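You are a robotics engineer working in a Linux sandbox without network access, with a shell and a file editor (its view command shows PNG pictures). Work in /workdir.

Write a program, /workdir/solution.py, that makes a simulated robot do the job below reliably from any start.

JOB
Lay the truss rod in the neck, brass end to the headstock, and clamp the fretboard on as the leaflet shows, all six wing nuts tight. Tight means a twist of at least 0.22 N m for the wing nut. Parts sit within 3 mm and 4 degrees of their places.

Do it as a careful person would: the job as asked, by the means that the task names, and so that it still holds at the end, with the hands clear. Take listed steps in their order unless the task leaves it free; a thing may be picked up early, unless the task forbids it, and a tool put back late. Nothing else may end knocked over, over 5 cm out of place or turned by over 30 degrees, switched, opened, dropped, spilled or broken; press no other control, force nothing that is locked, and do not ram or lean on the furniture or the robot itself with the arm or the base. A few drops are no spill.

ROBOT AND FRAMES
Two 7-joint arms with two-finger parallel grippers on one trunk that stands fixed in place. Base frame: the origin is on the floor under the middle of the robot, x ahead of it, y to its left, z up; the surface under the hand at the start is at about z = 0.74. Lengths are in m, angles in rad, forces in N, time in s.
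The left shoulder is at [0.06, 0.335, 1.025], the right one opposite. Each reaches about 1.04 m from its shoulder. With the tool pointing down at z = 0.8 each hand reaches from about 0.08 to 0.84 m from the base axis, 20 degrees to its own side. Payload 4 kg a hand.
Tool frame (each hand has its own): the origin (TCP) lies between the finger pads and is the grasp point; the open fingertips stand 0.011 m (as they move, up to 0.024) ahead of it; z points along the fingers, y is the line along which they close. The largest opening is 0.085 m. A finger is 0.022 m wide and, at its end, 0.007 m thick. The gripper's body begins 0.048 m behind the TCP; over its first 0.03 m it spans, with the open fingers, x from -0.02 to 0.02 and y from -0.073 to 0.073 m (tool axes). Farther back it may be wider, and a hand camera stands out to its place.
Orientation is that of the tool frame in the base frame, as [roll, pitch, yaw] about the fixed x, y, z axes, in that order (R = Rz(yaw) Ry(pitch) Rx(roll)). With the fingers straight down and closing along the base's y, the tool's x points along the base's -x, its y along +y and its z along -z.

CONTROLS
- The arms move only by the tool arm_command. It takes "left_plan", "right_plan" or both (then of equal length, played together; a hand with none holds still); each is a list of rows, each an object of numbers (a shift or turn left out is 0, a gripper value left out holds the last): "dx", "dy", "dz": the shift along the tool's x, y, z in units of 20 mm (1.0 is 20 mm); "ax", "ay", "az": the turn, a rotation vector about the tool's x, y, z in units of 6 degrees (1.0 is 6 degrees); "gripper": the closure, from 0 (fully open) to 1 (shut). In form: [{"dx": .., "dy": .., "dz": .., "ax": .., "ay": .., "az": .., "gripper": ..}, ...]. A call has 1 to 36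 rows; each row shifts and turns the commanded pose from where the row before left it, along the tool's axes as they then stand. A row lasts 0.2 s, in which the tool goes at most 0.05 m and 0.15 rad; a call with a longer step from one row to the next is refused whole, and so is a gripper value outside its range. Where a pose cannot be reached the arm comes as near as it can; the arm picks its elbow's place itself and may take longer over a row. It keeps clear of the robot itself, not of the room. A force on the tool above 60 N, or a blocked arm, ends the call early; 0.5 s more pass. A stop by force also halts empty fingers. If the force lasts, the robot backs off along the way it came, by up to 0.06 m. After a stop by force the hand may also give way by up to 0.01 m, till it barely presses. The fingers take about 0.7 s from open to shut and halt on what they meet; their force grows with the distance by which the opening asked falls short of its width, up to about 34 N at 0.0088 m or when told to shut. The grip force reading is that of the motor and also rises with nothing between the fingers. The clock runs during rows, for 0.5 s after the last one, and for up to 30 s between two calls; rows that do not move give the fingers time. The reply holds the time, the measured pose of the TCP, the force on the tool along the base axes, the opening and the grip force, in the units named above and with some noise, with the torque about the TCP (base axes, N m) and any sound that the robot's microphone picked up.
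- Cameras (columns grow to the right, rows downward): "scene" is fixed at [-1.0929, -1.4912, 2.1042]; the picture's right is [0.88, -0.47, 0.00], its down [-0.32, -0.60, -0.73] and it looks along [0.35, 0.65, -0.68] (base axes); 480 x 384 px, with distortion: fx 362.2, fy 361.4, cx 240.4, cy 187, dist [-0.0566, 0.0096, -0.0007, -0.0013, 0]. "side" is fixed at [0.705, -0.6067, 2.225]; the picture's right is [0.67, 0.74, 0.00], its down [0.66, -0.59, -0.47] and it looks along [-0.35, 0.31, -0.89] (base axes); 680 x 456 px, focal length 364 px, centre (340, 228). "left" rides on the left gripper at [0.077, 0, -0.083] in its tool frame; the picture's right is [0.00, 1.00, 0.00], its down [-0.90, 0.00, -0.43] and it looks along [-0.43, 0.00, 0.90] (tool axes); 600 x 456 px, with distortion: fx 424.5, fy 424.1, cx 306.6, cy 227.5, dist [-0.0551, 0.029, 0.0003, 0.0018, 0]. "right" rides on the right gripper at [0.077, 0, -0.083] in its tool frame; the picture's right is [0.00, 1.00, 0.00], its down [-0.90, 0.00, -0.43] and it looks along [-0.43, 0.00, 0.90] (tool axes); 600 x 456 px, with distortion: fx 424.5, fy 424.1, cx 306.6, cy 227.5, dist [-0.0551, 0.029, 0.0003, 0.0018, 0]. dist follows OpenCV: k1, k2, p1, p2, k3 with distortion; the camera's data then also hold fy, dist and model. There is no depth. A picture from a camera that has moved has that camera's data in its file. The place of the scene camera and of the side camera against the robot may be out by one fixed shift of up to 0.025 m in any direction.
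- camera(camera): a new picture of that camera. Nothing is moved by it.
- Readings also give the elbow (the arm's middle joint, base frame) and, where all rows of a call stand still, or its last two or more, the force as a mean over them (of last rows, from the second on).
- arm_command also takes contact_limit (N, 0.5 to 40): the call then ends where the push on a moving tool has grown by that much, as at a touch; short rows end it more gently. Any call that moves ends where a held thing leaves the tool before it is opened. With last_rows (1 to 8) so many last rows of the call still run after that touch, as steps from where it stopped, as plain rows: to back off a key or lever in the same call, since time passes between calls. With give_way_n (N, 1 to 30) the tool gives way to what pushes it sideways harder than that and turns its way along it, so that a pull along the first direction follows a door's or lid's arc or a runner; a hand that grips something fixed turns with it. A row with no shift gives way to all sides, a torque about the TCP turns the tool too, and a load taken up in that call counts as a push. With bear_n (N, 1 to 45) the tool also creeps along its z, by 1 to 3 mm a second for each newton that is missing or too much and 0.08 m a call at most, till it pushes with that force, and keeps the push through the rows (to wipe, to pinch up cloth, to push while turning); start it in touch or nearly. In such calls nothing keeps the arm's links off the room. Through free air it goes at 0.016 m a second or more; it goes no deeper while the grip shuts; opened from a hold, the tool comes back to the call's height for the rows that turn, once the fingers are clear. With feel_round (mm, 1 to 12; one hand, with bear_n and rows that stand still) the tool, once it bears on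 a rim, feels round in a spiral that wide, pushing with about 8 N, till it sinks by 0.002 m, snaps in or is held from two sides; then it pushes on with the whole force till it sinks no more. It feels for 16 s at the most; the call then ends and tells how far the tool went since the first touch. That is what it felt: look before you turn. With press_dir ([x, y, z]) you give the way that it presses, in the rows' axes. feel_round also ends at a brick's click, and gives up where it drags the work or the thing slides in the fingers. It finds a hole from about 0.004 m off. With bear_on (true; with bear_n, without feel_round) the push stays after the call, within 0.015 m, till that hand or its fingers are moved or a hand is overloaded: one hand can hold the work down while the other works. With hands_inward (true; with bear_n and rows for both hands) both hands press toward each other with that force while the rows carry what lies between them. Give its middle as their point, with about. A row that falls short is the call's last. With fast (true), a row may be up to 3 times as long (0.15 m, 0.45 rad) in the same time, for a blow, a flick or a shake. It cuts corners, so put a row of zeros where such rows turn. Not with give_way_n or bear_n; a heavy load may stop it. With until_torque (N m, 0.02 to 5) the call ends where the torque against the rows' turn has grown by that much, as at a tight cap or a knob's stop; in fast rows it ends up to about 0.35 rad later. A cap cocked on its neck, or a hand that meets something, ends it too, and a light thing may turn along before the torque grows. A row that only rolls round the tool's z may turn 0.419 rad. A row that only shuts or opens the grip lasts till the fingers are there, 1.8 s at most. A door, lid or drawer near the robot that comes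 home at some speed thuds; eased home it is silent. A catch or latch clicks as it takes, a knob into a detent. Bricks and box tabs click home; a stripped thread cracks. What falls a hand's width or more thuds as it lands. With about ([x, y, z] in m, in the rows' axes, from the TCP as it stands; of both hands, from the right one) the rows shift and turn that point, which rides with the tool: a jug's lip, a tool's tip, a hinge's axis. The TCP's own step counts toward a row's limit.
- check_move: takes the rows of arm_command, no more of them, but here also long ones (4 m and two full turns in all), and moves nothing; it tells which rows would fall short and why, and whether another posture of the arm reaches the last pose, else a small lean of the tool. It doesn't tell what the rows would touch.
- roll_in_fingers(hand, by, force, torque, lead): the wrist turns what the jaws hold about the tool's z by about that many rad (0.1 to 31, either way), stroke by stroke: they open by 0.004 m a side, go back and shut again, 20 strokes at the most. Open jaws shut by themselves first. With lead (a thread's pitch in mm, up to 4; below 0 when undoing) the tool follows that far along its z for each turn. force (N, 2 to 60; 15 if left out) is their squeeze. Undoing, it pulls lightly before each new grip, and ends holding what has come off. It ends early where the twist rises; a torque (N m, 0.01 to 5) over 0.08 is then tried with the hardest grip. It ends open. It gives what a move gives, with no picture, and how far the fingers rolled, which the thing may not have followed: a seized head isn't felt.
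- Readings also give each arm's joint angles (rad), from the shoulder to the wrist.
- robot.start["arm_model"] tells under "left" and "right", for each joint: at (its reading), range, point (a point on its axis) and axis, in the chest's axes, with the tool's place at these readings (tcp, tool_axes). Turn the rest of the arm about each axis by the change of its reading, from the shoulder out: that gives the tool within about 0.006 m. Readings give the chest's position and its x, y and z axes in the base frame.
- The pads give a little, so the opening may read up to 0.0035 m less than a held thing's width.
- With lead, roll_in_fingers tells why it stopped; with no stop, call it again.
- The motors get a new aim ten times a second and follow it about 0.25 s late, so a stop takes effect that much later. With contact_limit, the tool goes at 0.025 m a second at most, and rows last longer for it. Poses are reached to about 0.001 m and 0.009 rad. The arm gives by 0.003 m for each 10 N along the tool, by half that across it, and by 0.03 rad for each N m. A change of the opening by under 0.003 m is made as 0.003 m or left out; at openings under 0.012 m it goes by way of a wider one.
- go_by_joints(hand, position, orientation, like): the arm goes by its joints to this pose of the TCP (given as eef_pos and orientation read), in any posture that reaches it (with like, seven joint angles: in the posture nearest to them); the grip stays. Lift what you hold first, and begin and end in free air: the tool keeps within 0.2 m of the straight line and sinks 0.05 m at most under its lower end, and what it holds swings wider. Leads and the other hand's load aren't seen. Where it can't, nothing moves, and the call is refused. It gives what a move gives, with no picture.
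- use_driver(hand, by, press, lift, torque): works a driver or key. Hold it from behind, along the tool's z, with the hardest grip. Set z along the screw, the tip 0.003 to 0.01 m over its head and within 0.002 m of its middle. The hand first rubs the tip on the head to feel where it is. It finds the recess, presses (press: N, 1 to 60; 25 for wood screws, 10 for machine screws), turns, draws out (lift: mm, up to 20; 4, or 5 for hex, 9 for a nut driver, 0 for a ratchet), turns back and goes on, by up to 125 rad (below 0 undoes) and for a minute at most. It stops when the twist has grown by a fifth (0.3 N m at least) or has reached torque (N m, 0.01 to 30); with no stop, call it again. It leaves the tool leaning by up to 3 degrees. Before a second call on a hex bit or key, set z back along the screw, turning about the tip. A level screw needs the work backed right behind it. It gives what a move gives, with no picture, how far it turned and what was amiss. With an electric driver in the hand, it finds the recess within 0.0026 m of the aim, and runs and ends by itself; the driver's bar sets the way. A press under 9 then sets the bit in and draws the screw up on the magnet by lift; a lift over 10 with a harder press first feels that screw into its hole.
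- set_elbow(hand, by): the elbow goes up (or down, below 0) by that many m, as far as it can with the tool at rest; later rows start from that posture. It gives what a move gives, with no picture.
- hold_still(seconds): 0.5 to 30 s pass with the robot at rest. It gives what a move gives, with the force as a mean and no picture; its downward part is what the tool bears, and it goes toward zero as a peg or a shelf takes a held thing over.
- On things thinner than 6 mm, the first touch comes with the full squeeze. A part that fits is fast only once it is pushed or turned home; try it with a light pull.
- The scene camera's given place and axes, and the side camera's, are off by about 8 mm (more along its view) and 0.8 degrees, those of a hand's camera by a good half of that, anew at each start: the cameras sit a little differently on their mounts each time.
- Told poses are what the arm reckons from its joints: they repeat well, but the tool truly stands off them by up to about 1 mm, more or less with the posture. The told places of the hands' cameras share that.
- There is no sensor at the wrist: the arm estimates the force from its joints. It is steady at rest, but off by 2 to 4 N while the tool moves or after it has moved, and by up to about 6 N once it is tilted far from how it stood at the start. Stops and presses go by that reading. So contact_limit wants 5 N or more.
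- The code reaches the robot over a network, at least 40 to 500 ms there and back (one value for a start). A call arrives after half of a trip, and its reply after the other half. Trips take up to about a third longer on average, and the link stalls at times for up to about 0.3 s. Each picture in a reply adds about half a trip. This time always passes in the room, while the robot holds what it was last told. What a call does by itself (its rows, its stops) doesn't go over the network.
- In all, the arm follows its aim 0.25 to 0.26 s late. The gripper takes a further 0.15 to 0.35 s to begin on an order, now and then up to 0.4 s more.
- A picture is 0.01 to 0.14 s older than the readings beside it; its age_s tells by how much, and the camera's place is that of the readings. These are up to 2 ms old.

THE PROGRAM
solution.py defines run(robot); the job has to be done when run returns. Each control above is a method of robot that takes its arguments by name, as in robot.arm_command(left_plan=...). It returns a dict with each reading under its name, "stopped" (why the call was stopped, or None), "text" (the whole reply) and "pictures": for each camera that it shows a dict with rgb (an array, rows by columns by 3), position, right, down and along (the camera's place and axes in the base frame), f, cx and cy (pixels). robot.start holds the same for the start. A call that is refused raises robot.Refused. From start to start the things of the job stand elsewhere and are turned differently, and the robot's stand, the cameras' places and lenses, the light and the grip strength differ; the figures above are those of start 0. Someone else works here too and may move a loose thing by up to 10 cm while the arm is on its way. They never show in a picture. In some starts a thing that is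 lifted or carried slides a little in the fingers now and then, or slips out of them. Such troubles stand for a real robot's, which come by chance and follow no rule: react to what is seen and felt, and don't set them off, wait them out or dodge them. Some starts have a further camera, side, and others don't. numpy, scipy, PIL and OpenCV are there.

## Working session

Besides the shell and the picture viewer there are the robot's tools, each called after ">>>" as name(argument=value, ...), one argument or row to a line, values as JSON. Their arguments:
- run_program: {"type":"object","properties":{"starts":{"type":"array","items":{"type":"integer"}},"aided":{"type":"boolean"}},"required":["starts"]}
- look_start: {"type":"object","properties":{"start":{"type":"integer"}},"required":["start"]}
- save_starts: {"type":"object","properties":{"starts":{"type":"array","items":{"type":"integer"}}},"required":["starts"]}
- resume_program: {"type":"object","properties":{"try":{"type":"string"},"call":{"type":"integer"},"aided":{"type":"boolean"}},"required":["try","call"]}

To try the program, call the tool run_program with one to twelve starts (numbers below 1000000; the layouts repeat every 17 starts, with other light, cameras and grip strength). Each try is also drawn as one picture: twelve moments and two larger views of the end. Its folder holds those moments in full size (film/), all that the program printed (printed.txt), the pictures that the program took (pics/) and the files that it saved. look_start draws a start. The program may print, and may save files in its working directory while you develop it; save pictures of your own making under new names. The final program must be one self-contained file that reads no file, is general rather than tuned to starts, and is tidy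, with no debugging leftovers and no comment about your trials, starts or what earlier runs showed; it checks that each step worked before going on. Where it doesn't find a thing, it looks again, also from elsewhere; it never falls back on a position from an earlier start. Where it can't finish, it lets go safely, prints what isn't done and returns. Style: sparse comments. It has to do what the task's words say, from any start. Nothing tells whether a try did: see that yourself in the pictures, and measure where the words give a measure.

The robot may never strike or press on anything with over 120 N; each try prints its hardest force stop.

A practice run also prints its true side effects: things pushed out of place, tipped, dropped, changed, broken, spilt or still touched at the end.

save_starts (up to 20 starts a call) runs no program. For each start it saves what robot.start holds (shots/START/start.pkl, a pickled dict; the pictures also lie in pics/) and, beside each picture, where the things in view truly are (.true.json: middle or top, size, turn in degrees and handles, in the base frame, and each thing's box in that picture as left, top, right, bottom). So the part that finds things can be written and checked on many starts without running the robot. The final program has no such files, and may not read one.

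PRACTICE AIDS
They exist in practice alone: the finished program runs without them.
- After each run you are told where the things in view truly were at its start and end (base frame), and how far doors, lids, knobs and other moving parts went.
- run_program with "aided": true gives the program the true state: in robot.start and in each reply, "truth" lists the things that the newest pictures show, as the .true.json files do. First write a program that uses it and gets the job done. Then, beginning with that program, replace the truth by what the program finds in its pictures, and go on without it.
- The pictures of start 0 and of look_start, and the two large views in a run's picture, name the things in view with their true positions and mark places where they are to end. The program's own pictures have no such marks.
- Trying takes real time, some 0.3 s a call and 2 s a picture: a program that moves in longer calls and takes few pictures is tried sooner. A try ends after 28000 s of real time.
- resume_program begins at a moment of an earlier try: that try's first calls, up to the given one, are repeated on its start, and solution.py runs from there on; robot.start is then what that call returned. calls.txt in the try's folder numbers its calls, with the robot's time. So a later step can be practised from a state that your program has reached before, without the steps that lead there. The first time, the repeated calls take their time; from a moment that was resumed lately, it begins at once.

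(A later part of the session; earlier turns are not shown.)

```bash
cd /workdir && cat src/g_handle.py
```

```text
# ---------------------------------------------------------------- taking and setting down

Grip = namedtuple("Grip", "cost pinch pose in_hand opening")
Plan = namedtuple("Plan", "cost arm grip hover goal")
HOVER = 45.0


def lined_up(in_hand, pinch):
    """How a thing lies in the hand once the jaws have centred it and turned it into line."""
    axis = in_hand[:3, :3] @ pinch.axis
    axes = swing(axis, Y * np.sign(axis[1])) @ in_hand[:3, :3]
    return frame(carry(in_hand, pinch.point) * (1, 0, 1) - axes @ pinch.point, axes)


def grips(thing, pinches, level):
    """Ways to take a thing. With a skew or a roll the jaws turn it into line as they close."""
    part = thing.part
    for pinch in pinches:
        point, axis = carry(thing.pose, pinch.point), thing.pose[:3, :3] @ pinch.axis
        if abs(axis[2]) > pinch.slope or pinch.grazes and point[2] - level > pinch.depths[0] + 3:
            continue
        for flip, lean, roll in itertools.product((1, -1), part.leans, part.rolls):
            y = flip * unit(axis * (1, 1, 0))
            axes = rot(np.cross(y, Z) * roll) @ rot(y * lean) @ np.c_[np.cross(Z, y), y, -Z]
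            for (rank, depth), skew, shift in itertools.product(enumerate(pinch.depths), both_ways(pinch.skews), pinch.shifts):
                # The more the fingers lean and the less deep they go, the nearer to their lower corner they hold.
                spare = max(depth - 2.2 / np.cos(lean), 0) / max(abs(axes[2, 0]), 1e-6)
                inset = 0 if pinch.grazes else min(11 * (1 - abs(lean) / (65 * DEG)), spare)
                pad = np.array([np.copysign(11 - inset, -axes[2, 0]), 0, fingertip(pinch.width)])
                place = point - axes @ pad - Z * (depth - abs(axes[2, 0]) * inset) + np.cross(Z, y) * shift
                touches = (point + np.outer((1, -1), axis) * pinch.width / 2 - place) @ axes
                if np.abs(touches[:, 0]).max() > 9 or touches[:, 2].max() > pad[2] - 2:
                    continue
                turned = frame(point, rot(Z * skew)) @ frame(place - point, axes)
                cost = pinch.cost + 0.4 * rank + abs(lean) + 3 * abs(skew) + 4 * abs(roll) + 2 * abs(axis[2]) + abs(shift) / 8
                opening = (pinch.width + 22 * abs(np.sin(skew))) / np.cos(skew) + part.spare
                yield Grip(cost, pinch, turned, lined_up(inv(frame(place, axes)) @ thing.pose, pinch), min(opening, OPEN))


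def rough_pinches(nut):
    """Wherever level jaws would close on a nut from two opposite sides, however it lies."""
    cloud = carry(nut.pose, NUT_POINTS)
    floor, pinches = cloud[:, 2].min(), []
    cloud = cloud[cloud[:, 2] > floor + 3]
    for yaw in range(0, 180, 12):
        axis = rot(Z * yaw * DEG) @ X
        along = cloud @ axis
        pairs = itertools.product(cloud[along < along.min() + 1], cloud[along > along.max() - 1])
        a, b = min(pairs, key=lambda pair: norm(np.cross(pair[1] - pair[0], axis)) - 2 * min(pair[0][2], pair[1][2], floor + 8))
        askew, point = norm(np.cross(b - a, axis)), np.r_[(a + b)[:2] / 2, min(a[2], b[2])]
        depths = {min(depth, point[2] - floor - 1.3) for depth in (7, 4.5, 3)}
        if askew < 14 and max(depths) > 3.2:
            pinches.append(Pinch(carry(inv(nut.pose), point), axis @ nut.pose[:3, :3], np.ptp(along),
                                 sorted(depths, reverse=True), 0.3 + askew / 15, play=np.ptp(along) - 8,
                                 shifts=(0, -7, 7) if askew < 5 else (0,)))
    return pinches


def tilt_of(pose):
    return angle_between(pose[:3, 2], Z)


class Handler(Cell):
    def plan(self, thing, goals, pinches=None, arms=None, lean=63 * DEG, start=None):
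        """The easiest grip that takes a thing from where it lies, or from start, to one of the goals."""
        others, thing = self.boxes([thing]), thing if start is None else Thing(thing.part, start)
        around, with_it = Obstacles(others), Obstacles(others + thing.boxes)
        options = [(grip.cost + arm.strain(grip.pose), arm, grip) for grip in grips(thing, pinches or thing.part.pinches, self.level)
                   if any(angle_between(goal[:3, :3] @ grip.in_hand[2, :3], -Z) < lean for goal in goals[:2])
                   for arm in arms or self.arms if arm.reaches(grip.pose)]
        plans = []
        for cost, arm, grip in sorted(options, key=lambda option: option[0]):
            if len(plans) > 10 or plans and cost > min(plan.cost for plan in plans):
                break
            wide, shut = hand_clouds(round(grip.opening)), hand_clouds(round(grip.pinch.width))
            if around.gap(shut, grip.pose, 1) < 0.9 or with_it.gap(wide, grip.pose, 1) < 0.9:
                continue
            ways = [way for way in (-grip.pose[:3, 2] * HOVER, Z * HOVER) if arm.reaches(shifted(grip.pose, way), 0.6)
                    and all(with_it.gap(wide, shifted(grip.pose, way * k / 8), 2) > min(0.9 * k, 1.9) for k in range(1, 9))]
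            ends = [(arm.strain(tool) + lean_of(tool) + 0.1 * norm(goal[:3, 3] - goals[0][:3, 3]) / 100, tool, goal)
                    for goal in goals for tool in [goal @ inv(grip.in_hand)]
                    if ways and lean_of(tool) < lean and arm.reaches(tool) and arm.reaches(shifted(tool, Z * HOVER))]
            for more, tool, goal in sorted(ends, key=lambda end: end[0])[:12]:
                if around.gap(hand_clouds(round(grip.pinch.width + 7)), tool, 1) > 0.9:
                    tight = sum(6 - around.gap(wide, shifted(pose, Z * 5), 6) for pose in (grip.pose, tool))
                    plans.append(Plan(cost + more + 0.15 * tight, arm, grip, shifted(grip.pose, ways[0]), goal))
                    break
        return min(plans, key=lambda plan: plan.cost, default=None)

    def cover(self, thing):
        """What may hide some of a thing."""
        return [box.grown(-1.5) for box in self.boxes([thing])[1:]]

    def floors(self, thing):
        """The heights on which a small thing may rest."""
        tops = [box.corners()[:, 2].max() for box in self.boxes([thing]) if above(box.grown(15), thing.middle)]
        return np.unique(np.round([top for top in tops if top < self.level + 95], 1))

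    def locate(self, thing):
        """Look at a thing from near by. Returns whether it is there."""
        part, point, cover = thing.part, thing.middle, self.cover(thing)
        arm, distance, skip = self.nearest(point), 400 if part.long else 180, [thing, *self.loose(BOARD)]
        views = self.inspect(arm, point, distance, (0, 0.6) if thing.vague or part is NUT else (0.55, 0.55) if part is PIN else (0.1,), skip)
        if not views:
            return False
        if part is NUT:
            pose, share = fit_nut(views, point, self.floors(thing), self.leaflet)
            if 0 < share < 0.65:
                views = self.inspect(arm, Thing(part, pose).middle, distance, (0.5,), skip, seen=views)
                pose, share = fit_nut(views, Thing(part, pose).middle, self.floors(thing), self.leaflet)
        elif thing.vague:
            pose, share = fit_lying_pin(views, point, self.floors(thing), self.leaflet)
        else:
            pose, share = fit_flat(views, part, thing.pose, 6, 6, 2 * DEG, cover)
            if share < max(part.proof + 0.1, 0.65):
                views = self.inspect(arm, point, distance, (0.7,), skip, seen=views)
                pose, share = best(fit_askew(views, part, way, cover) for way in either_way(thing.pose))
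        twins = [other for other in self.loose(part) if other is not thing
                 and norm(other.middle - Thing(part, pose).middle) < (22 if other.vague else 6)]
        if share < part.proof - 0.05 or not all(other.vague for other in twins):
            return False
        thing.pose, thing.vague = pose, False
        self.things = [other for other in self.things if other not in twins]
        return True

    def find(self, thing):
        if not self.locate(thing):
            raise Trouble(f"the {thing.part.name} is not where it was")

    def take(self, thing, plan):
        arm, grip, part = plan.arm, plan.grip, thing.part
        self.clear_for(arm)
        self.travel(arm, plan.hover, opening=grip.opening)
        views, cover, middle = [arm.look()], self.cover(thing), frame(thing.middle)
        starts = thing.pose, search(views, part.edges, thing.pose, (4, 4, 0, 0, 0, 0), cover, middle)
        pose, share = best((refine(views, part.edges, start, (1, 1, 0.3, 0, 0, 0.02), cover, (6, 3, 2), middle) for start in starts), 0.15)
        if share < 0.35:
            raise Trouble(f"the {part.name} has moved")
        target, thing.pose = pose @ inv(thing.pose) @ grip.pose, pose
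        near = shifted(target, (plan.hover - grip.pose)[:3, 3] * 0.2)
        if arm.play(arm.route([near], step=15) + arm.line(near, target, step=4), contact_limit=14):
            arm.move(plan.hover)
            raise Trouble(f"the fingers met something on their way to the {part.name}")
        if grip.pinch.grazes:
            arm.feel(-Z * 6, step=0.5)
        arm.jaws(0)
        if not grip.pinch.width - grip.pinch.play < arm.opening < grip.pinch.width + 4:
            width = arm.opening
            arm.jaws(grip.opening)
            arm.move(plan.hover)
            raise Trouble(f"the jaws closed to {width:.0f} mm on the {part.name}")
        arm.load, arm.in_hand = thing, lined_up(inv(arm.tool) @ target @ grip.in_hand, grip.pinch)
        arm.origin = arm.tool @ arm.in_hand
        arm.move(shifted(arm.aim, Z * HOVER), step=15)

    def fit_load(self, arm, views):
        """A load may have slid or tipped between the pads, or not have come quite into line with them."""
        thing, part = arm.load, arm.load.part
        hidden = arm.boxes[:2] + [box.placed(self.jig) for box in STUD_BOXES]
        pads, turn = arm.tool @ frame(Z * (fingertip(arm.opening) - 4)), min(14 / norm(part.cloud).max(), 0.4)
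        starts = thing.pose, search(views, part.edges, thing.pose, (9, 0, 9, 0, turn, 0), hidden, pads)
        spread = 2, 0.3, 2, 0.003, turn / 2, 0.004
        in_line = best((refine(views, part.edges, start, spread, hidden, about=pads) for start in starts), 0.05)
        if part is not BAR:
            return in_line
        level = frame(pads[:3, 3], thing.pose[:3, :3])
        start = search(views, part.edges, thing.pose, (4, 2, 0, 0, 0, 0.1), hidden, level)
        return best([in_line, refine(views, part.edges, start, (2, 1, 2, 0.03, 0.1, 0.05), hidden, about=level)], 0.12)

    def measure(self, arm, closely=False):
        """Find how a load lies in the hand. The other hand looks as well if it is long or has slid. Returns how far it has."""
        thing, part, other = arm.load, arm.load.part, self.arms[arm is self.left]
        views = [arm.look()]
        if part.long:
            end = carry(thing.pose, X * 190 * np.sign(-arm.side * thing.pose[1, 0]))
            views += self.inspect(other, end, 170, (0.75, 0), [thing])
        else:
            pose, share = self.fit_load(arm, views)
            if share > 0.45 and part.apart(pose, thing.pose) < 2.2 and not closely:
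                return 0
            views += self.inspect(other, thing.middle, 200, (0.9,), [thing], arm.tool[:3, 0])
        pose, share = self.fit_load(arm, views)
        if share < 0.35:
            raise Trouble(f"the {part.name} is not seen in the hand")
        slid = part.apart(pose, thing.pose)
        thing.pose, arm.in_hand = pose, inv(arm.tool) @ pose
        return slid

    def lower(self, arm, goal, entry):
        """Lower a load over pins or into a hole that it meets at the height entry. Returns whether it went down."""
        part, tool = arm.load.part, goal @ inv(arm.in_hand)
        floor = carry(goal, part.cloud)[:, 2].min()
        short = max(0, floor + 1 - carry(tool, hand_clouds(round(arm.opening))[0])[:, 2].min())
        arm.move(shifted(tool, Z * (entry + 3)), step=5)
        if part.long:
            arm.square_up(shifted(tool, Z * (entry + 3)))
        arm.slide([-Z * 2, -Z * 4, *(rot(Z * 1.25 * k) @ X * 0.9 - Z * (4 + 0.25 * k) for k in range(10)), -Z * 6.5])
        arm.feel(-Z * max(entry - 2.5 - short, 1), 8)
        for width in (2, 4):
            if arm.tool[2, 3] - tool[2, 3] > short + 0.25 * entry:
                arm.feel_round(width)
        if arm.tool[2, 3] - tool[2, 3] > short + 0.25 * entry:
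            return False
        # A long part that rests on one pin tips in the fingers with hardly any force.
        return not part.long or part.apart(self.fit_load(arm, [arm.look()])[0], goal) < entry - 2

    def let_go(self, arm):
        arm.jaws(min(arm.opening + 9, OPEN))
        arm.load = None
        arm.move(shifted(arm.aim, Z * HOVER), step=20)

    def set_down(self, arm, goal):
        tool = goal @ inv(arm.in_hand)
        self.travel(arm, shifted(tool, Z * 30))
        if arm.load.part is PIN and abs(goal[2, 2]) > 0.9:
            self.lower(arm, goal, 11)
        else:
            arm.move(shifted(tool, Z * 12), step=12)
            arm.feel(-Z * 16)
        self.let_go(arm)

    def resting(self, thing, lie=np.eye(4), count=3):
        """Poses of a thing, lying that way, at the clearest places on the bench between the robot and the jig."""
        around = Obstacles(self.boxes([thing])[1:])
        spots = np.array([(self.jig[0, 3] - x, y, self.level) for x in range(120, 221, 20) for y in range(-300, 301, 25)])
        gaps = around.distances(spots + Z * 5).min(0)
        cost = np.abs(spots[:, 1]) / 150 + np.abs(spots[:, 0] - 390) / 150 + 3 * np.maximum(1 - gaps / 90, 0)
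        chosen = []
        for spot in spots[np.argsort(cost)]:
            if all(norm(spot - other) > 70 for other in chosen):
                chosen.append(spot)
        lie = shifted(lie, Z * (1.5 - carry(lie, thing.part.cloud)[:, 2].min()))
        poses = [flat(*spot, yaw * DEG) @ lie for spot in chosen[:count] for yaw in range(0, 360, 30)]
        return [pose for pose in poses if around.gap([thing.part.cloud], pose) > 6]

    def plan_aside(self, thing):
        """Plan to set a thing down in front of the jig. A nut is stood up, or laid so that this can be done next."""
        if thing.part is PIN:
            return self.plan(thing, self.resting(thing, frame(X * 15, rot(Y * np.pi / 2))))
        upright = self.resting(thing)
        plan = self.plan(thing, upright)
        if plan or thing.part is not NUT:
            return plan
        lying = self.resting(thing, frame(Y * 10, rot(X * np.pi / 2)), 2)
        rolled = flat(0, 0, 0, 20 * DEG)
        later = [(plan.cost, k) for k, pose in enumerate(lying)
                 for plan in [self.plan(thing, upright, BY_TIPS[1:], start=shifted(pose, -Z * 1.5) @ rolled)] if plan]
        turned = frame(Z * 10, rot(Z * np.pi)) @ frame(-Z * 10)
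        # One that stands on its wings is set down aslant, so that it comes to lie.
        as_it_is = frame(axes=thing.pose[:3, :3] @ rot(X * 30 * DEG * (tilt_of(thing.pose) > 160 * DEG)))
        choices = [[lying[k], lying[k] @ turned] for _, k in sorted(later)[:4]] + [self.resting(thing, as_it_is)]
        pinches = NUT.pinches + rough_pinches(thing)
        return next(filter(None, (self.plan(thing, goals, pinches) for goals in choices)), None)

    def push_ways(self, thing):
        """Shifts that would bring a small thing to a clearer and nearer place, the best first."""
        others, cloud = self.boxes([thing]), [carry(thing.pose, thing.part.cloud) + Z * 2]
        around, walls = Obstacles(others), Obstacles(others[1:])
        room = min(around.gap(cloud, frame()), 0)

        def worth(way):
            place = thing.middle + way
            return min(walls.distances(place[None]).min(), 70) - max(place[0] - 740, 0) / 2

        ways = [rot(Z * yaw * DEG) @ X * far for yaw in range(0, 360, 15) for far in (20, 45)]
        ways = [way for way in ways if all(around.gap(cloud, frame(way * k / 4)) > room - k for k in range(1, 5))]
        return sorted((way for way in ways if worth(way) > worth(0 * X) + 3), key=worth, reverse=True)

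    def plan_push(self, thing):
        """The poses between which shut fingers push a small thing clear, or None."""
        others, middle, hand = self.boxes([thing]), thing.middle, hand_clouds(0)
        around, with_it = Obstacles(others), Obstacles(others + thing.boxes)
        arm, cloud, stances = self.nearest(middle), carry(thing.pose, thing.part.cloud), []
        for lean, aside in [(0, 0), *itertools.product((20, 35, 50), (0, -30, 30, -50, 50))]:
            for twist in range(-120, 121, 30):
                axes = hand_axes(arm.bearing(middle) + twist * DEG, lean * DEG, arm.bearing(middle) + aside * DEG)
                tips = hand[0] @ axes.T
                if arm.reaches(frame(middle - axes[:, 2] * fingertip(0), axes), 0.5):
                    stances.append((axes, tips[tips[:, 2] < tips[:, 2].min() + 10]))
        ways = self.push_ways(thing)
        for beside, way, (axes, tips), rise in itertools.product((0, -7, 7, -13, 13), ways, stances, (2, 7, 11)):
            along = unit(way)
            behind = np.max((middle - cloud) @ along) + np.max((tips - tips.mean(0)) @ along)
            place = np.r_[(middle - tips.mean(0))[:2], cloud[:, 2].min() + rise - tips[:, 2].min()]
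            start = frame(place + np.cross(Z, along) * beside - along * (behind + 4), axes)
            end = shifted(start, way + along * 9)
            if (all(with_it.gap(hand, shifted(start, Z * HOVER * k / 6), 2) > 1.2 for k in range(7))
                    and all(arm.reaches(shifted(pose, Z * z)) for pose in (start, end) for z in (0, HOVER))
                    and all(around.gap(hand, pose, 2) > 1.2 for pose in [*arm.line(start, end, 8), shifted(end, Z * 20)])):
                return start, end
        return None

    def push_clear(self, thing):
        """Returns whether there was a way to push a small thing out of a tight spot."""
        arm, poses = self.nearest(thing.middle), thing.part in (NUT, PIN) and self.plan_push(thing)
        if poses:
            start, end = poses
            self.clear_for(arm)
            self.travel(arm, shifted(start, Z * HOVER), opening=0)
            if not arm.play(arm.route([start], step=5), contact_limit=8):
                arm.play(arm.route([end], step=4), contact_limit=8)
            arm.move(shifted(arm.aim, unit((start - end)[:3, 3]) * 3), shifted(arm.aim, Z * HOVER), step=15)
            thing.pose, thing.vague = shifted(thing.pose, (end - start)[:3, 3] * 0.7), True
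        return bool(poses)

    def neighbours(self, thing, within):
        """The loose things near a thing that may be set aside, the nearest first."""
        cloud = carry(thing.pose, thing.part.cloud)
        gaps = {other: Obstacles(other.boxes).distances(cloud).min() for other in self.things
                if other is not thing and not other.fitted and other.part not in (BOARD, PIN)}
        return sorted((other for other in gaps if gaps[other] < within), key=gaps.get)

    def prepare(self, thing, make_plan):
        """Make a plan to take a thing. If there is none, it is set down in a better place, or its neighbours are."""
        for _ in range(7):
            self.find(thing)
            for other in self.neighbours(thing, 25):
                if other.vague and other in self.things and not self.locate(other):
                    self.things.remove(other)
            on_top = [other for other in self.neighbours(thing, 2) if other.middle[2] > thing.middle[2] + 8]
            plan = None if on_top else make_plan()
            if plan:
                return plan
            in_the_way = on_top or [thing, *self.neighbours(thing, 25)]
            if not any(self.set_aside(other, other is not thing) for other in in_the_way) and not self.push_clear(thing):
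                break
        raise Trouble(f"the {thing.part.name} can't be taken where it lies")

    def set_aside(self, thing, look):
        if look:
            self.find(thing)
        plan = self.plan_aside(thing)
        if plan:
            self.take(thing, plan)
            self.set_down(plan.arm, plan.goal)
        return bool(plan)

    def unload(self, arm):
        """Put back what a hand holds, and take the hand up and away from it."""
        if arm.load:
            arm.jaws(0)
        if arm.load and arm.opening > 2 and arm.feel(Z * 20, 15, 2) > 10:
            self.set_down(arm, arm.origin)
        elif arm.tool[2, 3] < self.level + 180:
            self.let_go(arm)
        arm.load = None
```

```bash
cd /workdir && cat src/f_cell.py src/e_arm.py
```

```text
# ---------------------------------------------------------------- the work cell

# Spots that the left hand's camera looks at to cover its half of the bench: x, y, distance and slant.
SURVEYS = [[(690, 300, 530, 0), (380, 300, 530, 0.4)],
           [(400, 130, 430, 0.35), (760, 130, 430, 0.2), (760, 460, 430, 0.2), (400, 460, 430, 0.35)]]


class Cell:
    """The robot and what it knows of the bench."""

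    def __init__(self, robot):
        self.robot, self.readings = robot, dict(robot.start)
        self.left, self.right = Arm(self, "left"), Arm(self, "right")
        self.arms = (self.left, self.right)
        self.level, self.bench, self.jig, self.leaflet = 740.0, None, None, []
        self.fixtures, self.things, self.surveys = [], [], itertools.cycle(SURVEYS)

    def call(self, control, **arguments):
        try:
            reply = getattr(self.robot, control)(**arguments)
        except self.robot.Refused as refusal:
            raise Trouble(f"{control} was refused: {refusal}") from refusal
        self.readings.update(reply)
        return reply["stopped"]

    def picture(self, camera):
        return self.robot.camera(camera=camera)["pictures"][camera]

    def nearest(self, point):
        return min(self.arms, key=lambda arm: norm(point - arm.shoulder))

    def loose(self, part):
        return [thing for thing in self.things if thing.part is part and not thing.fitted]

    def fitted(self, part):
        return [thing for thing in self.things if thing.part is part and thing.fitted]

    def boxes(self, skip=()):
        skip = [*skip, *(arm.load for arm in self.arms)]
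        return self.fixtures + [box for thing in self.things if thing not in skip for box in thing.boxes]

    def obstacles(self, arm, skip=()):
        """All that stands in an arm's way, the other hand included."""
        other = self.arms[arm is self.left]
        return Obstacles(self.boxes(skip) + [box.grown(12) for box in other.boxes] + (other.load.boxes if other.load else []))

    def ways(self, arm, goal):
        """Ways to a pose, the lowest first."""
        yield [goal]
        start = arm.aim
        for z, straighten in itertools.product((max(start[2, 3], goal[2, 3]), 850, 905, 950, 1020), range(3)):
            up = arm.raised(straightened(start) if straighten else start, z)
            over = arm.raised(straightened(goal) if straighten > 1 else goal, z)
            middle = arm.line(up, over, step=10)
            middle = middle[len(middle) // 2]
            yield [up, over, goal]
            for x in (660, 560):
                if middle[0, 3] > x:
                    yield [up, shifted(middle, X * (x - middle[0, 3])), over, goal]

    def way(self, arm, goal, opening=0):
        """The lowest free way to a pose, or None."""
        obstacles, clouds = self.obstacles(arm), arm.clouds(max(arm.opening, opening))
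        need = min(14, obstacles.gap(clouds, arm.aim), obstacles.gap(clouds, goal)) - 0.5
        for slack in (0.7, 1.2):
            for way in self.ways(arm, goal):
                poses = arm.route(way, step=15, turn=0.1)
                within = [arm.reaches(pose, slack) for pose in poses]
                if not arm.reaches(arm.aim, slack):
                    within = within[within.index(True):] if any(within[:20]) else within
                if all(within) and all(obstacles.gap(clouds, pose) > need for pose in poses):
                    return way
        return None

    def unwind(self, arm):
        """Bring an arm back into its plain posture, by way of a pose in which shoulder and wrist are nearly straight."""
        place = (633, 335 * arm.side, 1090)
        way = self.way(arm, frame(place, hand_axes(arm.level_heading(arm.aim), 48 * DEG, 0)))
        if way:
            arm.play(arm.route(way))
        if arm.tool[2, 3] > 980:
            with contextlib.suppress(Trouble):
                arm.take_posture(frame(place, hand_axes(0, 48 * DEG)), PLAIN_POSTURE)

    def approach(self, arm, goals, opening=None):
        """Go to the first of the goals that there is a free way to. Returns whether there was one."""
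        long_load = arm.load and arm.load.part.long
        for unwind, options in zip((arm.contorted and not arm.load, not long_load), itertools.tee(goals)):
            barred = []
            for goal in options:
                if len(barred) > 7:
                    break
                if any(norm(difference(goal, other) * (1, 1, 1, 150, 150, 150)) < 60 for other in barred):
                    continue
                if unwind and not barred:
                    self.unwind(arm)
                way = self.way(arm, goal, opening or 0)
                if way and arm.can_follow(arm.route(way)):
                    arm.move(*way, opening=opening, **(dict(step=22, turn=0.06) if long_load else {}))
                    return True
                barred.append(goal)
        return False

    def travel(self, arm, goal, opening=None):
        if not self.approach(arm, [goal], opening):
            raise Trouble(f"the {arm.name} hand has no free way")

    def park(self, arm):
        rest = frame((430, 560 * arm.side, 990), hand_axes(0.5 * arm.side))
        if norm(arm.aim[:3, 3] - rest[:3, 3]) > 20:
            self.travel(arm, rest)

    def clear_for(self, arm):
        """Take the other hand out of the way, unless it holds something."""
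        other = self.arms[arm is self.left]
        if not other.load:
            self.park(other)

    def inspect(self, arm, point, distance=180.0, slants=(0.1,), skip=(), across=np.zeros(3), seen=()):
        """Pictures of a point from different sides, at about these slants, added to those already seen."""
        self.clear_for(arm)
        obstacles, other = self.obstacles(arm), self.arms[arm is self.left]
        blockers = [box for box in self.boxes(skip) if box.distance(point + Z * 8) > 3]
        blockers += [box for box in other.boxes if box.distance(point) > 15]
        poses = [pose for far in (distance, distance + 60, distance + 130)
                 for pose in arm.view_poses(point, far, np.arange(-2.4, 2.5, 0.4), np.arange(-0.45, 1.25, 0.15))]
        views = list(seen)

        def suits(pose):
            hidden = any(box.hides((pose @ MOUNT)[:3, 3], point[None] + Z * 8, 3)[0] for box in blockers)
            return not hidden and obstacles.gap(hand_clouds(OPEN), pose) > 20

        for slant in slants:
            def cost(pose):
                way = (pose @ MOUNT)[:3, 3] - point
                alike = sum(angle_between(way, view.camera[:3, 3] - point) < 0.5 for view in views)
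                effort = 5 * abs(arm.twist(pose) - arm.twist(arm.aim)) + 12 * lean_of(pose)
                astray = abs(angle_between(way, Z) - slant) + 2 * abs(unit(way) @ across)
                return effort + 60 * astray + 0.4 * norm(way) + 100 * alike

            if self.approach(arm, filter(suits, sorted(poses, key=cost)), OPEN):
                views.append(arm.look())
        return views

    def survey(self):
        views, spots = [], next(self.surveys)
        for arm in self.arms:
            self.clear_for(arm)
            for x, y, distance, slant in spots:
                poses = arm.view_poses((x, y * arm.side, self.level), distance, (0,), slant + np.array([0, -0.1, 0.1, -0.2, 0.2]))
                if self.approach(arm, poses, OPEN):
                    views.append(arm.look())
        if len({view.arm for view in views}) < 2:
            raise Trouble("the bench can't be looked over")
        return views

    def set_up(self):
        """Find the jig and the room around it, and calibrate the hands' cameras on it."""
        self.fixtures = [Box((200, -900, 0), (1100, 900, self.level + 110))]
        for arm in self.arms:
            arm.base, arm.mount = np.eye(4), MOUNT
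        views = self.survey()
        for arm in self.arms:
            arm.bench_colour = bench_colour([view for view in views if view.arm is arm], self.level)
        self.jig = find_jig(views, self.level)
        if self.jig is None:
            raise Trouble("the neck in its jig is not to be seen")
        self.calibrate([view for arm in self.arms[::-1] for view in self.calibration_views(arm)])
        self.bench = find_bench(views, self.level)
        leaflet = find_leaflet(views, self.bench)
        self.leaflet = [] if leaflet is None else [box.placed(leaflet) for box in LEAFLET_BOXES]
        wall = Box((self.bench.corners()[-1, 0], -1000, 600), (1300, 1000, 2000))
        self.fixtures = [Box((200, -1000, 600), (1300, 1000, self.level)), wall, *self.leaflet,
                         *(box.placed(self.jig) for box in JIG_BOXES + STUD_BOXES)]
        self.take_stock(views)
        self.fixtures += [box.placed(thing.pose) for thing in self.loose(FRETBOARD) for box in REST_BOXES]

    def calibration_views(self, arm):
        self.clear_for(arm)
        ends = carry(self.jig, [(-190, 0, 0), (205, 0, 0)])
        spots = [p for p in np.linspace(*ends, 20) if norm((p - arm.shoulder)[:2]) < 630] or [ends[int(arm.side > 0)]]
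        outer, inner = (spots[-1], spots[0]) if arm is self.left else (spots[0], spots[-1])
        views = []
        for target, distance, twist, slant in ((outer, 200, 1.7, 0.45), (inner, 230, 1.2, 0.2), (inner, 200, 0, 0),
                                               (outer, 330, 0, 0.45), (outer, 200, -0.6, 0.1), (outer, 220, -1.8, 0.45)):
            poses = arm.view_poses(target, distance, (twist, twist / 2), (slant, 0.2, 0))
            if self.approach(arm, (shifted(pose, Z * max(0, self.level + 150 - pose[2, 3])) for pose in poses)):
                views.append(arm.look())
        return views

    def calibrate(self, views):
        """Fit the cameras' mounts, the arms' places and the jig to pictures of the neck and of the fingers."""
        for _ in range(3):
            fits = [(view, *refine([view], NECK, search([view], NECK, self.jig, (24, 16, 0, 0, 0, 0.026)), (5, 5, 5, 0.01, 0.01, 0.02)))
                    for view in views]
            changes = [difference(pose, self.jig) for _, pose, share in fits if share > 0.7] or [np.zeros(6)]
            self.jig = nudged(self.jig, np.median(changes, 0) * (1, 1, 0, 0, 0, 1))
            if len(changes) == len(views):
                break
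        first, middle = self.jig, frame(self.jig[:3, 3])
        spread = 2 * [5, 5, 5, 0.01, 0.01, 0.01, 0.4, 0.4, 0.4, 0.001, 0.001, 0.001] + [10, 10, 0.3, 2e-4, 2e-4, 0.03]

        def apply(x):
            for arm, own in zip(self.arms, x[:24].reshape(2, 12)):
                arm.mount, arm.base = nudged(MOUNT, own[:6]), nudged(middle, own[6:]) @ inv(middle)
            self.jig = nudged(first, x[24:])

        def misses(x):
            apply(x)
            return np.concatenate([t.misses(self.jig) for t in neck] + [t.misses(None) for t in fingers])

        neck = [trace for view, pose, share in fits if share > 0.7 for trace in traces([view], NECK, pose, 2)]
        fingers, x = [], np.zeros(30)
        for scale, reach in ((3, 5), (1.2, 3), (0.7, 2), (0.5, 2)):
            if min(sum(trace.view.arm is arm for trace in neck) for arm in self.arms) < 3:
                raise Trouble("the neck is not seen clearly")
            x = solve(misses, np.concatenate([t.weight for t in neck] + [0.3 * t.weight for t in fingers]), spread, scale, x, 2)
            apply(x)
            neck, fingers = traces(views, NECK, self.jig, reach), traces(views, FINGERS, None, 3 * reach)
        if agreement(neck, self.jig) < 0.7:
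            raise Trouble("the cameras' pictures of the neck do not agree")
        self.level = self.jig[2, 3] - NECK_TOP

    def take_stock(self, views):
        """Find all loose things anew. A flat part that isn't found stays listed where it was last seen."""
        before, self.things = self.things, [thing for thing in self.things if thing.fitted]
        for part, count, likeness, outline, heights in LOOKS:
            hidden = self.leaflet + [box for thing in self.fitted(part) for box in thing.boxes]
            count -= len(self.fitted(part))
            maps = (Map(views, self.level + height, hidden, self.bench) for height in heights)
            found = find_flat(views, maps, part, likeness, outline, heading(self.jig), count) if count else []
            missed = [thing.pose for thing in before if thing.part is part and not thing.fitted
                      and all(norm(thing.pose[:2, 3] - pose[:2, 3]) > 20 for pose in found)]
            self.things += [Thing(part, pose) for pose in (found + missed)[:count]]
        hidden = self.leaflet + [box.grown(6).placed(self.jig) for box in STUD_BOXES]
        if len(self.fitted(PIN)) < 2:
            self.things += [Thing(PIN, board.pose @ frame(top)) for board in self.loose(BOARD) for top in BOARD_PINS]
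        hidden += [box.grown(2) for thing in self.things if thing.fitted or thing.part in (ROD, PIN) for box in thing.boxes]
        for part, count, likeness, height, areas in ((NUT, 6, steel_like, 11, (100, 900)), (PIN, 2, brass_like, 3, (50, 260))):
            if len(self.fitted(part)) < count:
                points = find_patches(views, likeness, self.level + height, areas, hidden, self.bench)
                self.things += [Thing(part, frame(point - part.cloud.mean(0)), vague=True) for point in points]


# ---------------------------------------------------------------- the arms

UPPER_ARM, FOREARM, WRIST = 420.8, 314.3, 309.5
OPEN = 85.0
PLAIN_POSTURE = [0, 0.15, 0, 1.9, 0, 0.25, 0]


def hand_axes(camera_side, lean=0.0, toward=None):
    """Fingers down with the camera on the side of that heading, then leaning toward a heading (the same if left out)."""
    toward = camera_side if toward is None else toward
    return rot(np.array([np.sin(toward), -np.cos(toward), 0]) * lean) @ rot(Z * (camera_side + np.pi)) @ DOWN


def lean_of(pose):
    return angle_between(pose[:3, 2], -Z)


def straightened(pose):
    return frame(pose[:3, 3], swing(pose[:3, 2], -Z) @ pose[:3, :3])


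class Arm:
    def __init__(self, cell, name):
        self.cell, self.name = cell, name
        self.side = 1 if name == "left" else -1
        self.shoulder = np.array([60.0, 335 * self.side, 1025])
        self.base, self.mount = np.eye(4), MOUNT
        self.bench_colour = np.float32([165, 146, 117])
        self.offset = np.array(cell.readings["pictures"][name]["position"]) * 1000 - (self.told @ MOUNT)[:3, 3]
        self.told_aim, self.moves = self.told, 0
        self.load, self.in_hand, self.origin = None, None, None
        self.asked = None

    def reading(self, what):
        return np.array(self.cell.readings[f"{self.name}_{what}"], float)

    @property
    def told(self):
        return frame(self.reading("eef_pos") * 1000, Rotation.from_euler("xyz", self.reading("orientation")).as_matrix())

    @property
    def tool(self):
        return self.base @ self.told

    @property
    def aim(self):
        return self.base @ self.told_aim

    @property
    def opening(self):
        return float(self.reading("width")) * 1000

    @property
    def torque(self):
        return self.reading("ft_torque")[2]

    @property
    def boxes(self):
        return [box.placed(self.tool) for box in finger_boxes(self.opening) + HAND_BODY]

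    @property
    def contorted(self):
        """Whether shoulder or wrist has swung round into a posture in which it soon meets its stop."""
        joints = self.reading("joint angles")
        return np.abs(joints[0:5:2]).max() > 2 or joints[5] < -0.6

    def clouds(self, opening):
        """Points on the hand and on what it holds."""
        return hand_clouds(round(opening)) + ([carry(self.in_hand, self.load.part.cloud)] if self.load else [])

    def bearing(self, point):
        return np.arctan2(*(point - self.shoulder)[1::-1])

    def level_heading(self, pose):
        return heading(straightened(pose))

    def twist(self, pose):
        """About where the last joint stands in this pose."""
        return wrap(-self.side * (self.level_heading(pose) - self.bearing(pose[:3, 3] - WRIST * pose[:3, 2])))

    def stretch(self, pose):
        return norm(pose[:3, 3] - WRIST * pose[:3, 2] - self.shoulder)

    def reaches(self, pose, slack=0.0):
        """With a slack of 1 right up to the joints' ends."""
        wrist = pose[:3, 3] - WRIST * pose[:3, 2]
        span = norm(wrist - self.shoulder)
        if not 290 - 30 * slack < span < 724 + 9 * slack or wrist[0] < 190 - 50 * slack or wrist[2] < 850 - 20 * slack:
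            return False
        if abs(self.twist(pose)) > 2.75 + 0.4 * slack:
            return False
        along = unit(wrist - self.shoulder)
        part = (UPPER_ARM ** 2 - FOREARM ** 2 + span ** 2) / (2 * span)
        elbow = self.shoulder + along * part + unit(Z - along * along[2]) * np.sqrt(max(UPPER_ARM ** 2 - part ** 2, 0))
        # Where the upper arm stands upright, the shoulder may swing round.
        forward = (elbow - self.shoulder) @ unit(along * (1, 1, 0))
        return forward > 70 - 50 * slack and angle_between(wrist - elbow, pose[:3, 2]) < 1.9 + 0.12 * slack

    def raised(self, pose, z):
        """The pose at that height or above, drawn in or out as far as the arm's reach demands."""
        pose = shifted(pose, Z * max(0, z - pose[2, 3]))
        inward = unit((self.shoulder - pose[:3, 3] + WRIST * pose[:3, 2]) * (1, 1, 0))
        options = [shifted(pose, inward * far) for far in sorted(range(-100, 200, 10), key=abs)]
        return next((option for option in options if self.reaches(option, 0.6)), pose)

    def strain(self, pose):
        stretch = self.stretch(pose)
        return 0.06 * self.twist(pose) ** 2 + max(stretch - 680, 0) / 100 + max(400 - stretch, 0) / 200 + stretch / 2000

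    def rows(self, poses):
        steps = [inv(before) @ pose for before, pose in zip([self.aim, *poses], poses)]
        return [dict(zip(("dx", "dy", "dz", "ax", "ay", "az"), np.r_[step[:3, 3] / 20, rotvec(step) / (6 * DEG)].tolist()))
                for step in steps]

    def can_follow(self, poses):
        some = poses[::-int(np.ceil(len(poses) / 36))][::-1]
        self.cell.call("check_move", **{f"{self.name}_plan": self.rows(some)})
        return "short" not in self.cell.readings["text"]

    def play(self, poses, opening=None, **options):
        """Send poses as rows. Returns why the motion ended early, or None."""
        for first in range(0, len(poses), 36):
            some = poses[first:first + 36]
            rows = self.rows(some)
            for row, asked in zip(rows, np.broadcast_to(opening, len(poses))[first:]):
                if asked is not None and asked != self.asked:
                    self.asked, row["gripper"] = asked, float(1 - asked / OPEN)
            stopped = self.cell.call("arm_command", **{f"{self.name}_plan": rows}, **options)
            self.told_aim = inv(self.base) @ some[-1]
            if self.load:
                self.load.pose = self.tool @ self.in_hand
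            lag = difference(self.told, self.told_aim)
            if not stopped and "bear_n" not in options and (norm(lag[:3]) > 8 or norm(lag[3:]) > 4 * DEG):
                stopped = "the arm fell short"
            if stopped or "bear_n" in options:
                self.told_aim, self.moves, self.asked = self.told, 0, None
            if stopped and self.load and "left the tool" in stopped:
                name, self.load = self.load.part.name, None
                raise Trouble(f"the {name} slipped out of the fingers")
            if stopped:
                return stopped
        return None

    def line(self, start, goal, step=40.0, turn=0.13):
        """Poses along a straight, eased way. The hand turns the way round that its last joint allows."""
        twist = self.twist(start)
        if np.array_equal(start, self.aim):
            joint = self.reading("joint angles")[6]
            twist = joint + wrap(twist - joint) if abs(twist) > 2.4 else twist
        bearings = [self.bearing(pose[:3, 3] - WRIST * pose[:3, 2]) for pose in (start, goal)]
        first = self.level_heading(start)
        spin = wrap(bearings[1] - bearings[0]) - self.side * (self.twist(goal) - twist)
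        leans = [rotvec(swing(-Z, pose[:3, 2])) for pose in (start, goal)]
        rows = max(norm(goal[:3, 3] - start[:3, 3]) / step, (abs(spin) + norm(leans[1] - leans[0])) / turn)
        pace = np.ones(max(int(np.ceil(rows)), 1))
        pace = np.r_[0.5, pace, 0.5] if rows > 1.5 else pace
        return [frame(start[:3, 3] + (goal[:3, 3] - start[:3, 3]) * s,
                      rot(leans[0] + (leans[1] - leans[0]) * s) @ hand_axes(first + spin * s))
                for s in np.cumsum(pace) / pace.sum()]

    def route(self, goals, **pace):
        poses = [self.aim]
        for goal in goals:
            poses += self.line(poses[-1], goal, **pace)
        return poses[1:]

    def move(self, *goals, opening=None, **pace):
        """Through free air."""
        stopped = self.play(self.route(goals, **pace), opening)
        if stopped:
            raise Trouble(f"the {self.name} hand was stopped on its way: {stopped}")
        self.moves += 1
        self.told_aim = nudged(self.told_aim, difference(self.told, self.told_aim) / min(self.moves + 1, 7))

    def take_posture(self, pose, joints):
        told = inv(self.base) @ pose
        self.cell.call("go_by_joints", hand=self.name, position=(told[:3, 3] / 1000).tolist(),
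                       orientation=Rotation.from_matrix(told[:3, :3]).as_euler("xyz").tolist(), like=joints)
        self.told_aim, self.moves = self.told, 0

    def square_up(self, goal):
        """The motors turn the hand in steps: try aims near the goal till one leaves it true about the vertical."""
        for k in range(8):
            if abs(difference(self.tool, goal)[5]) < 0.1 * DEG:
                break
            self.play([nudged(goal, np.r_[0, 0, 0, np.cos(2.4 * k), np.sin(2.4 * k), 0.5 * np.cos(1.5 * k)] * 0.35 * DEG)] * 2)

    def slide(self, shifts, **options):
        """Through these shifts from where the tool is aimed."""
        return self.play([shifted(self.aim, shift) for shift in shifts], **options)

    def turning(self, angle, pace=0.39, centre=None):
        """Poses that turn the hand clockwise, as seen from above, about its own z or a parallel line through centre."""
        count, pivot = int(np.ceil(abs(angle) / pace)), frame(self.aim[:3, 3] if centre is None else centre, self.aim[:3, :3])
        return [pivot @ flat(0, 0, 0, angle * (k + 1) / count) @ inv(pivot) @ self.aim for k in range(count)]

    def jaws(self, opening):
        self.play([self.aim] * 2, opening)

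    def feel(self, way, limit=6.0, step=1.0):
        """Go that way until something is touched. Returns how far the tool went."""
        start, count = self.tool[:3, 3], int(np.ceil(norm(way) / step))
        self.slide([way * (k + 1) / count for k in range(count)], contact_limit=limit)
        return (self.tool[:3, 3] - start) @ unit(way)

    def feel_round(self, width, force=8.0):
        """Bear down and feel for a hole. Returns how far the tool sank."""
        start = self.tool[2, 3]
        self.play([self.aim] * 2, bear_n=force, feel_round=width, press_dir=(-self.aim[2, :3]).tolist())
        return start - self.tool[2, 3]

    def look(self):
        return View(self, self.cell.picture(self.name))

    def view_poses(self, target, distance, twists, slants):
        """Poses in reach from which the camera looks at target; a slant of 0 is straight down."""
        target = np.asarray(target, float)
        for slant, twist in itertools.product(slants, twists):
            axes = hand_axes(self.bearing(target) - self.side * twist, 25.5 * DEG - slant)
            pose = frame(target - axes @ (MOUNT[:3, 3] + MOUNT[:3, 2] * distance), axes)
            if self.reaches(pose):
                yield pose
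```

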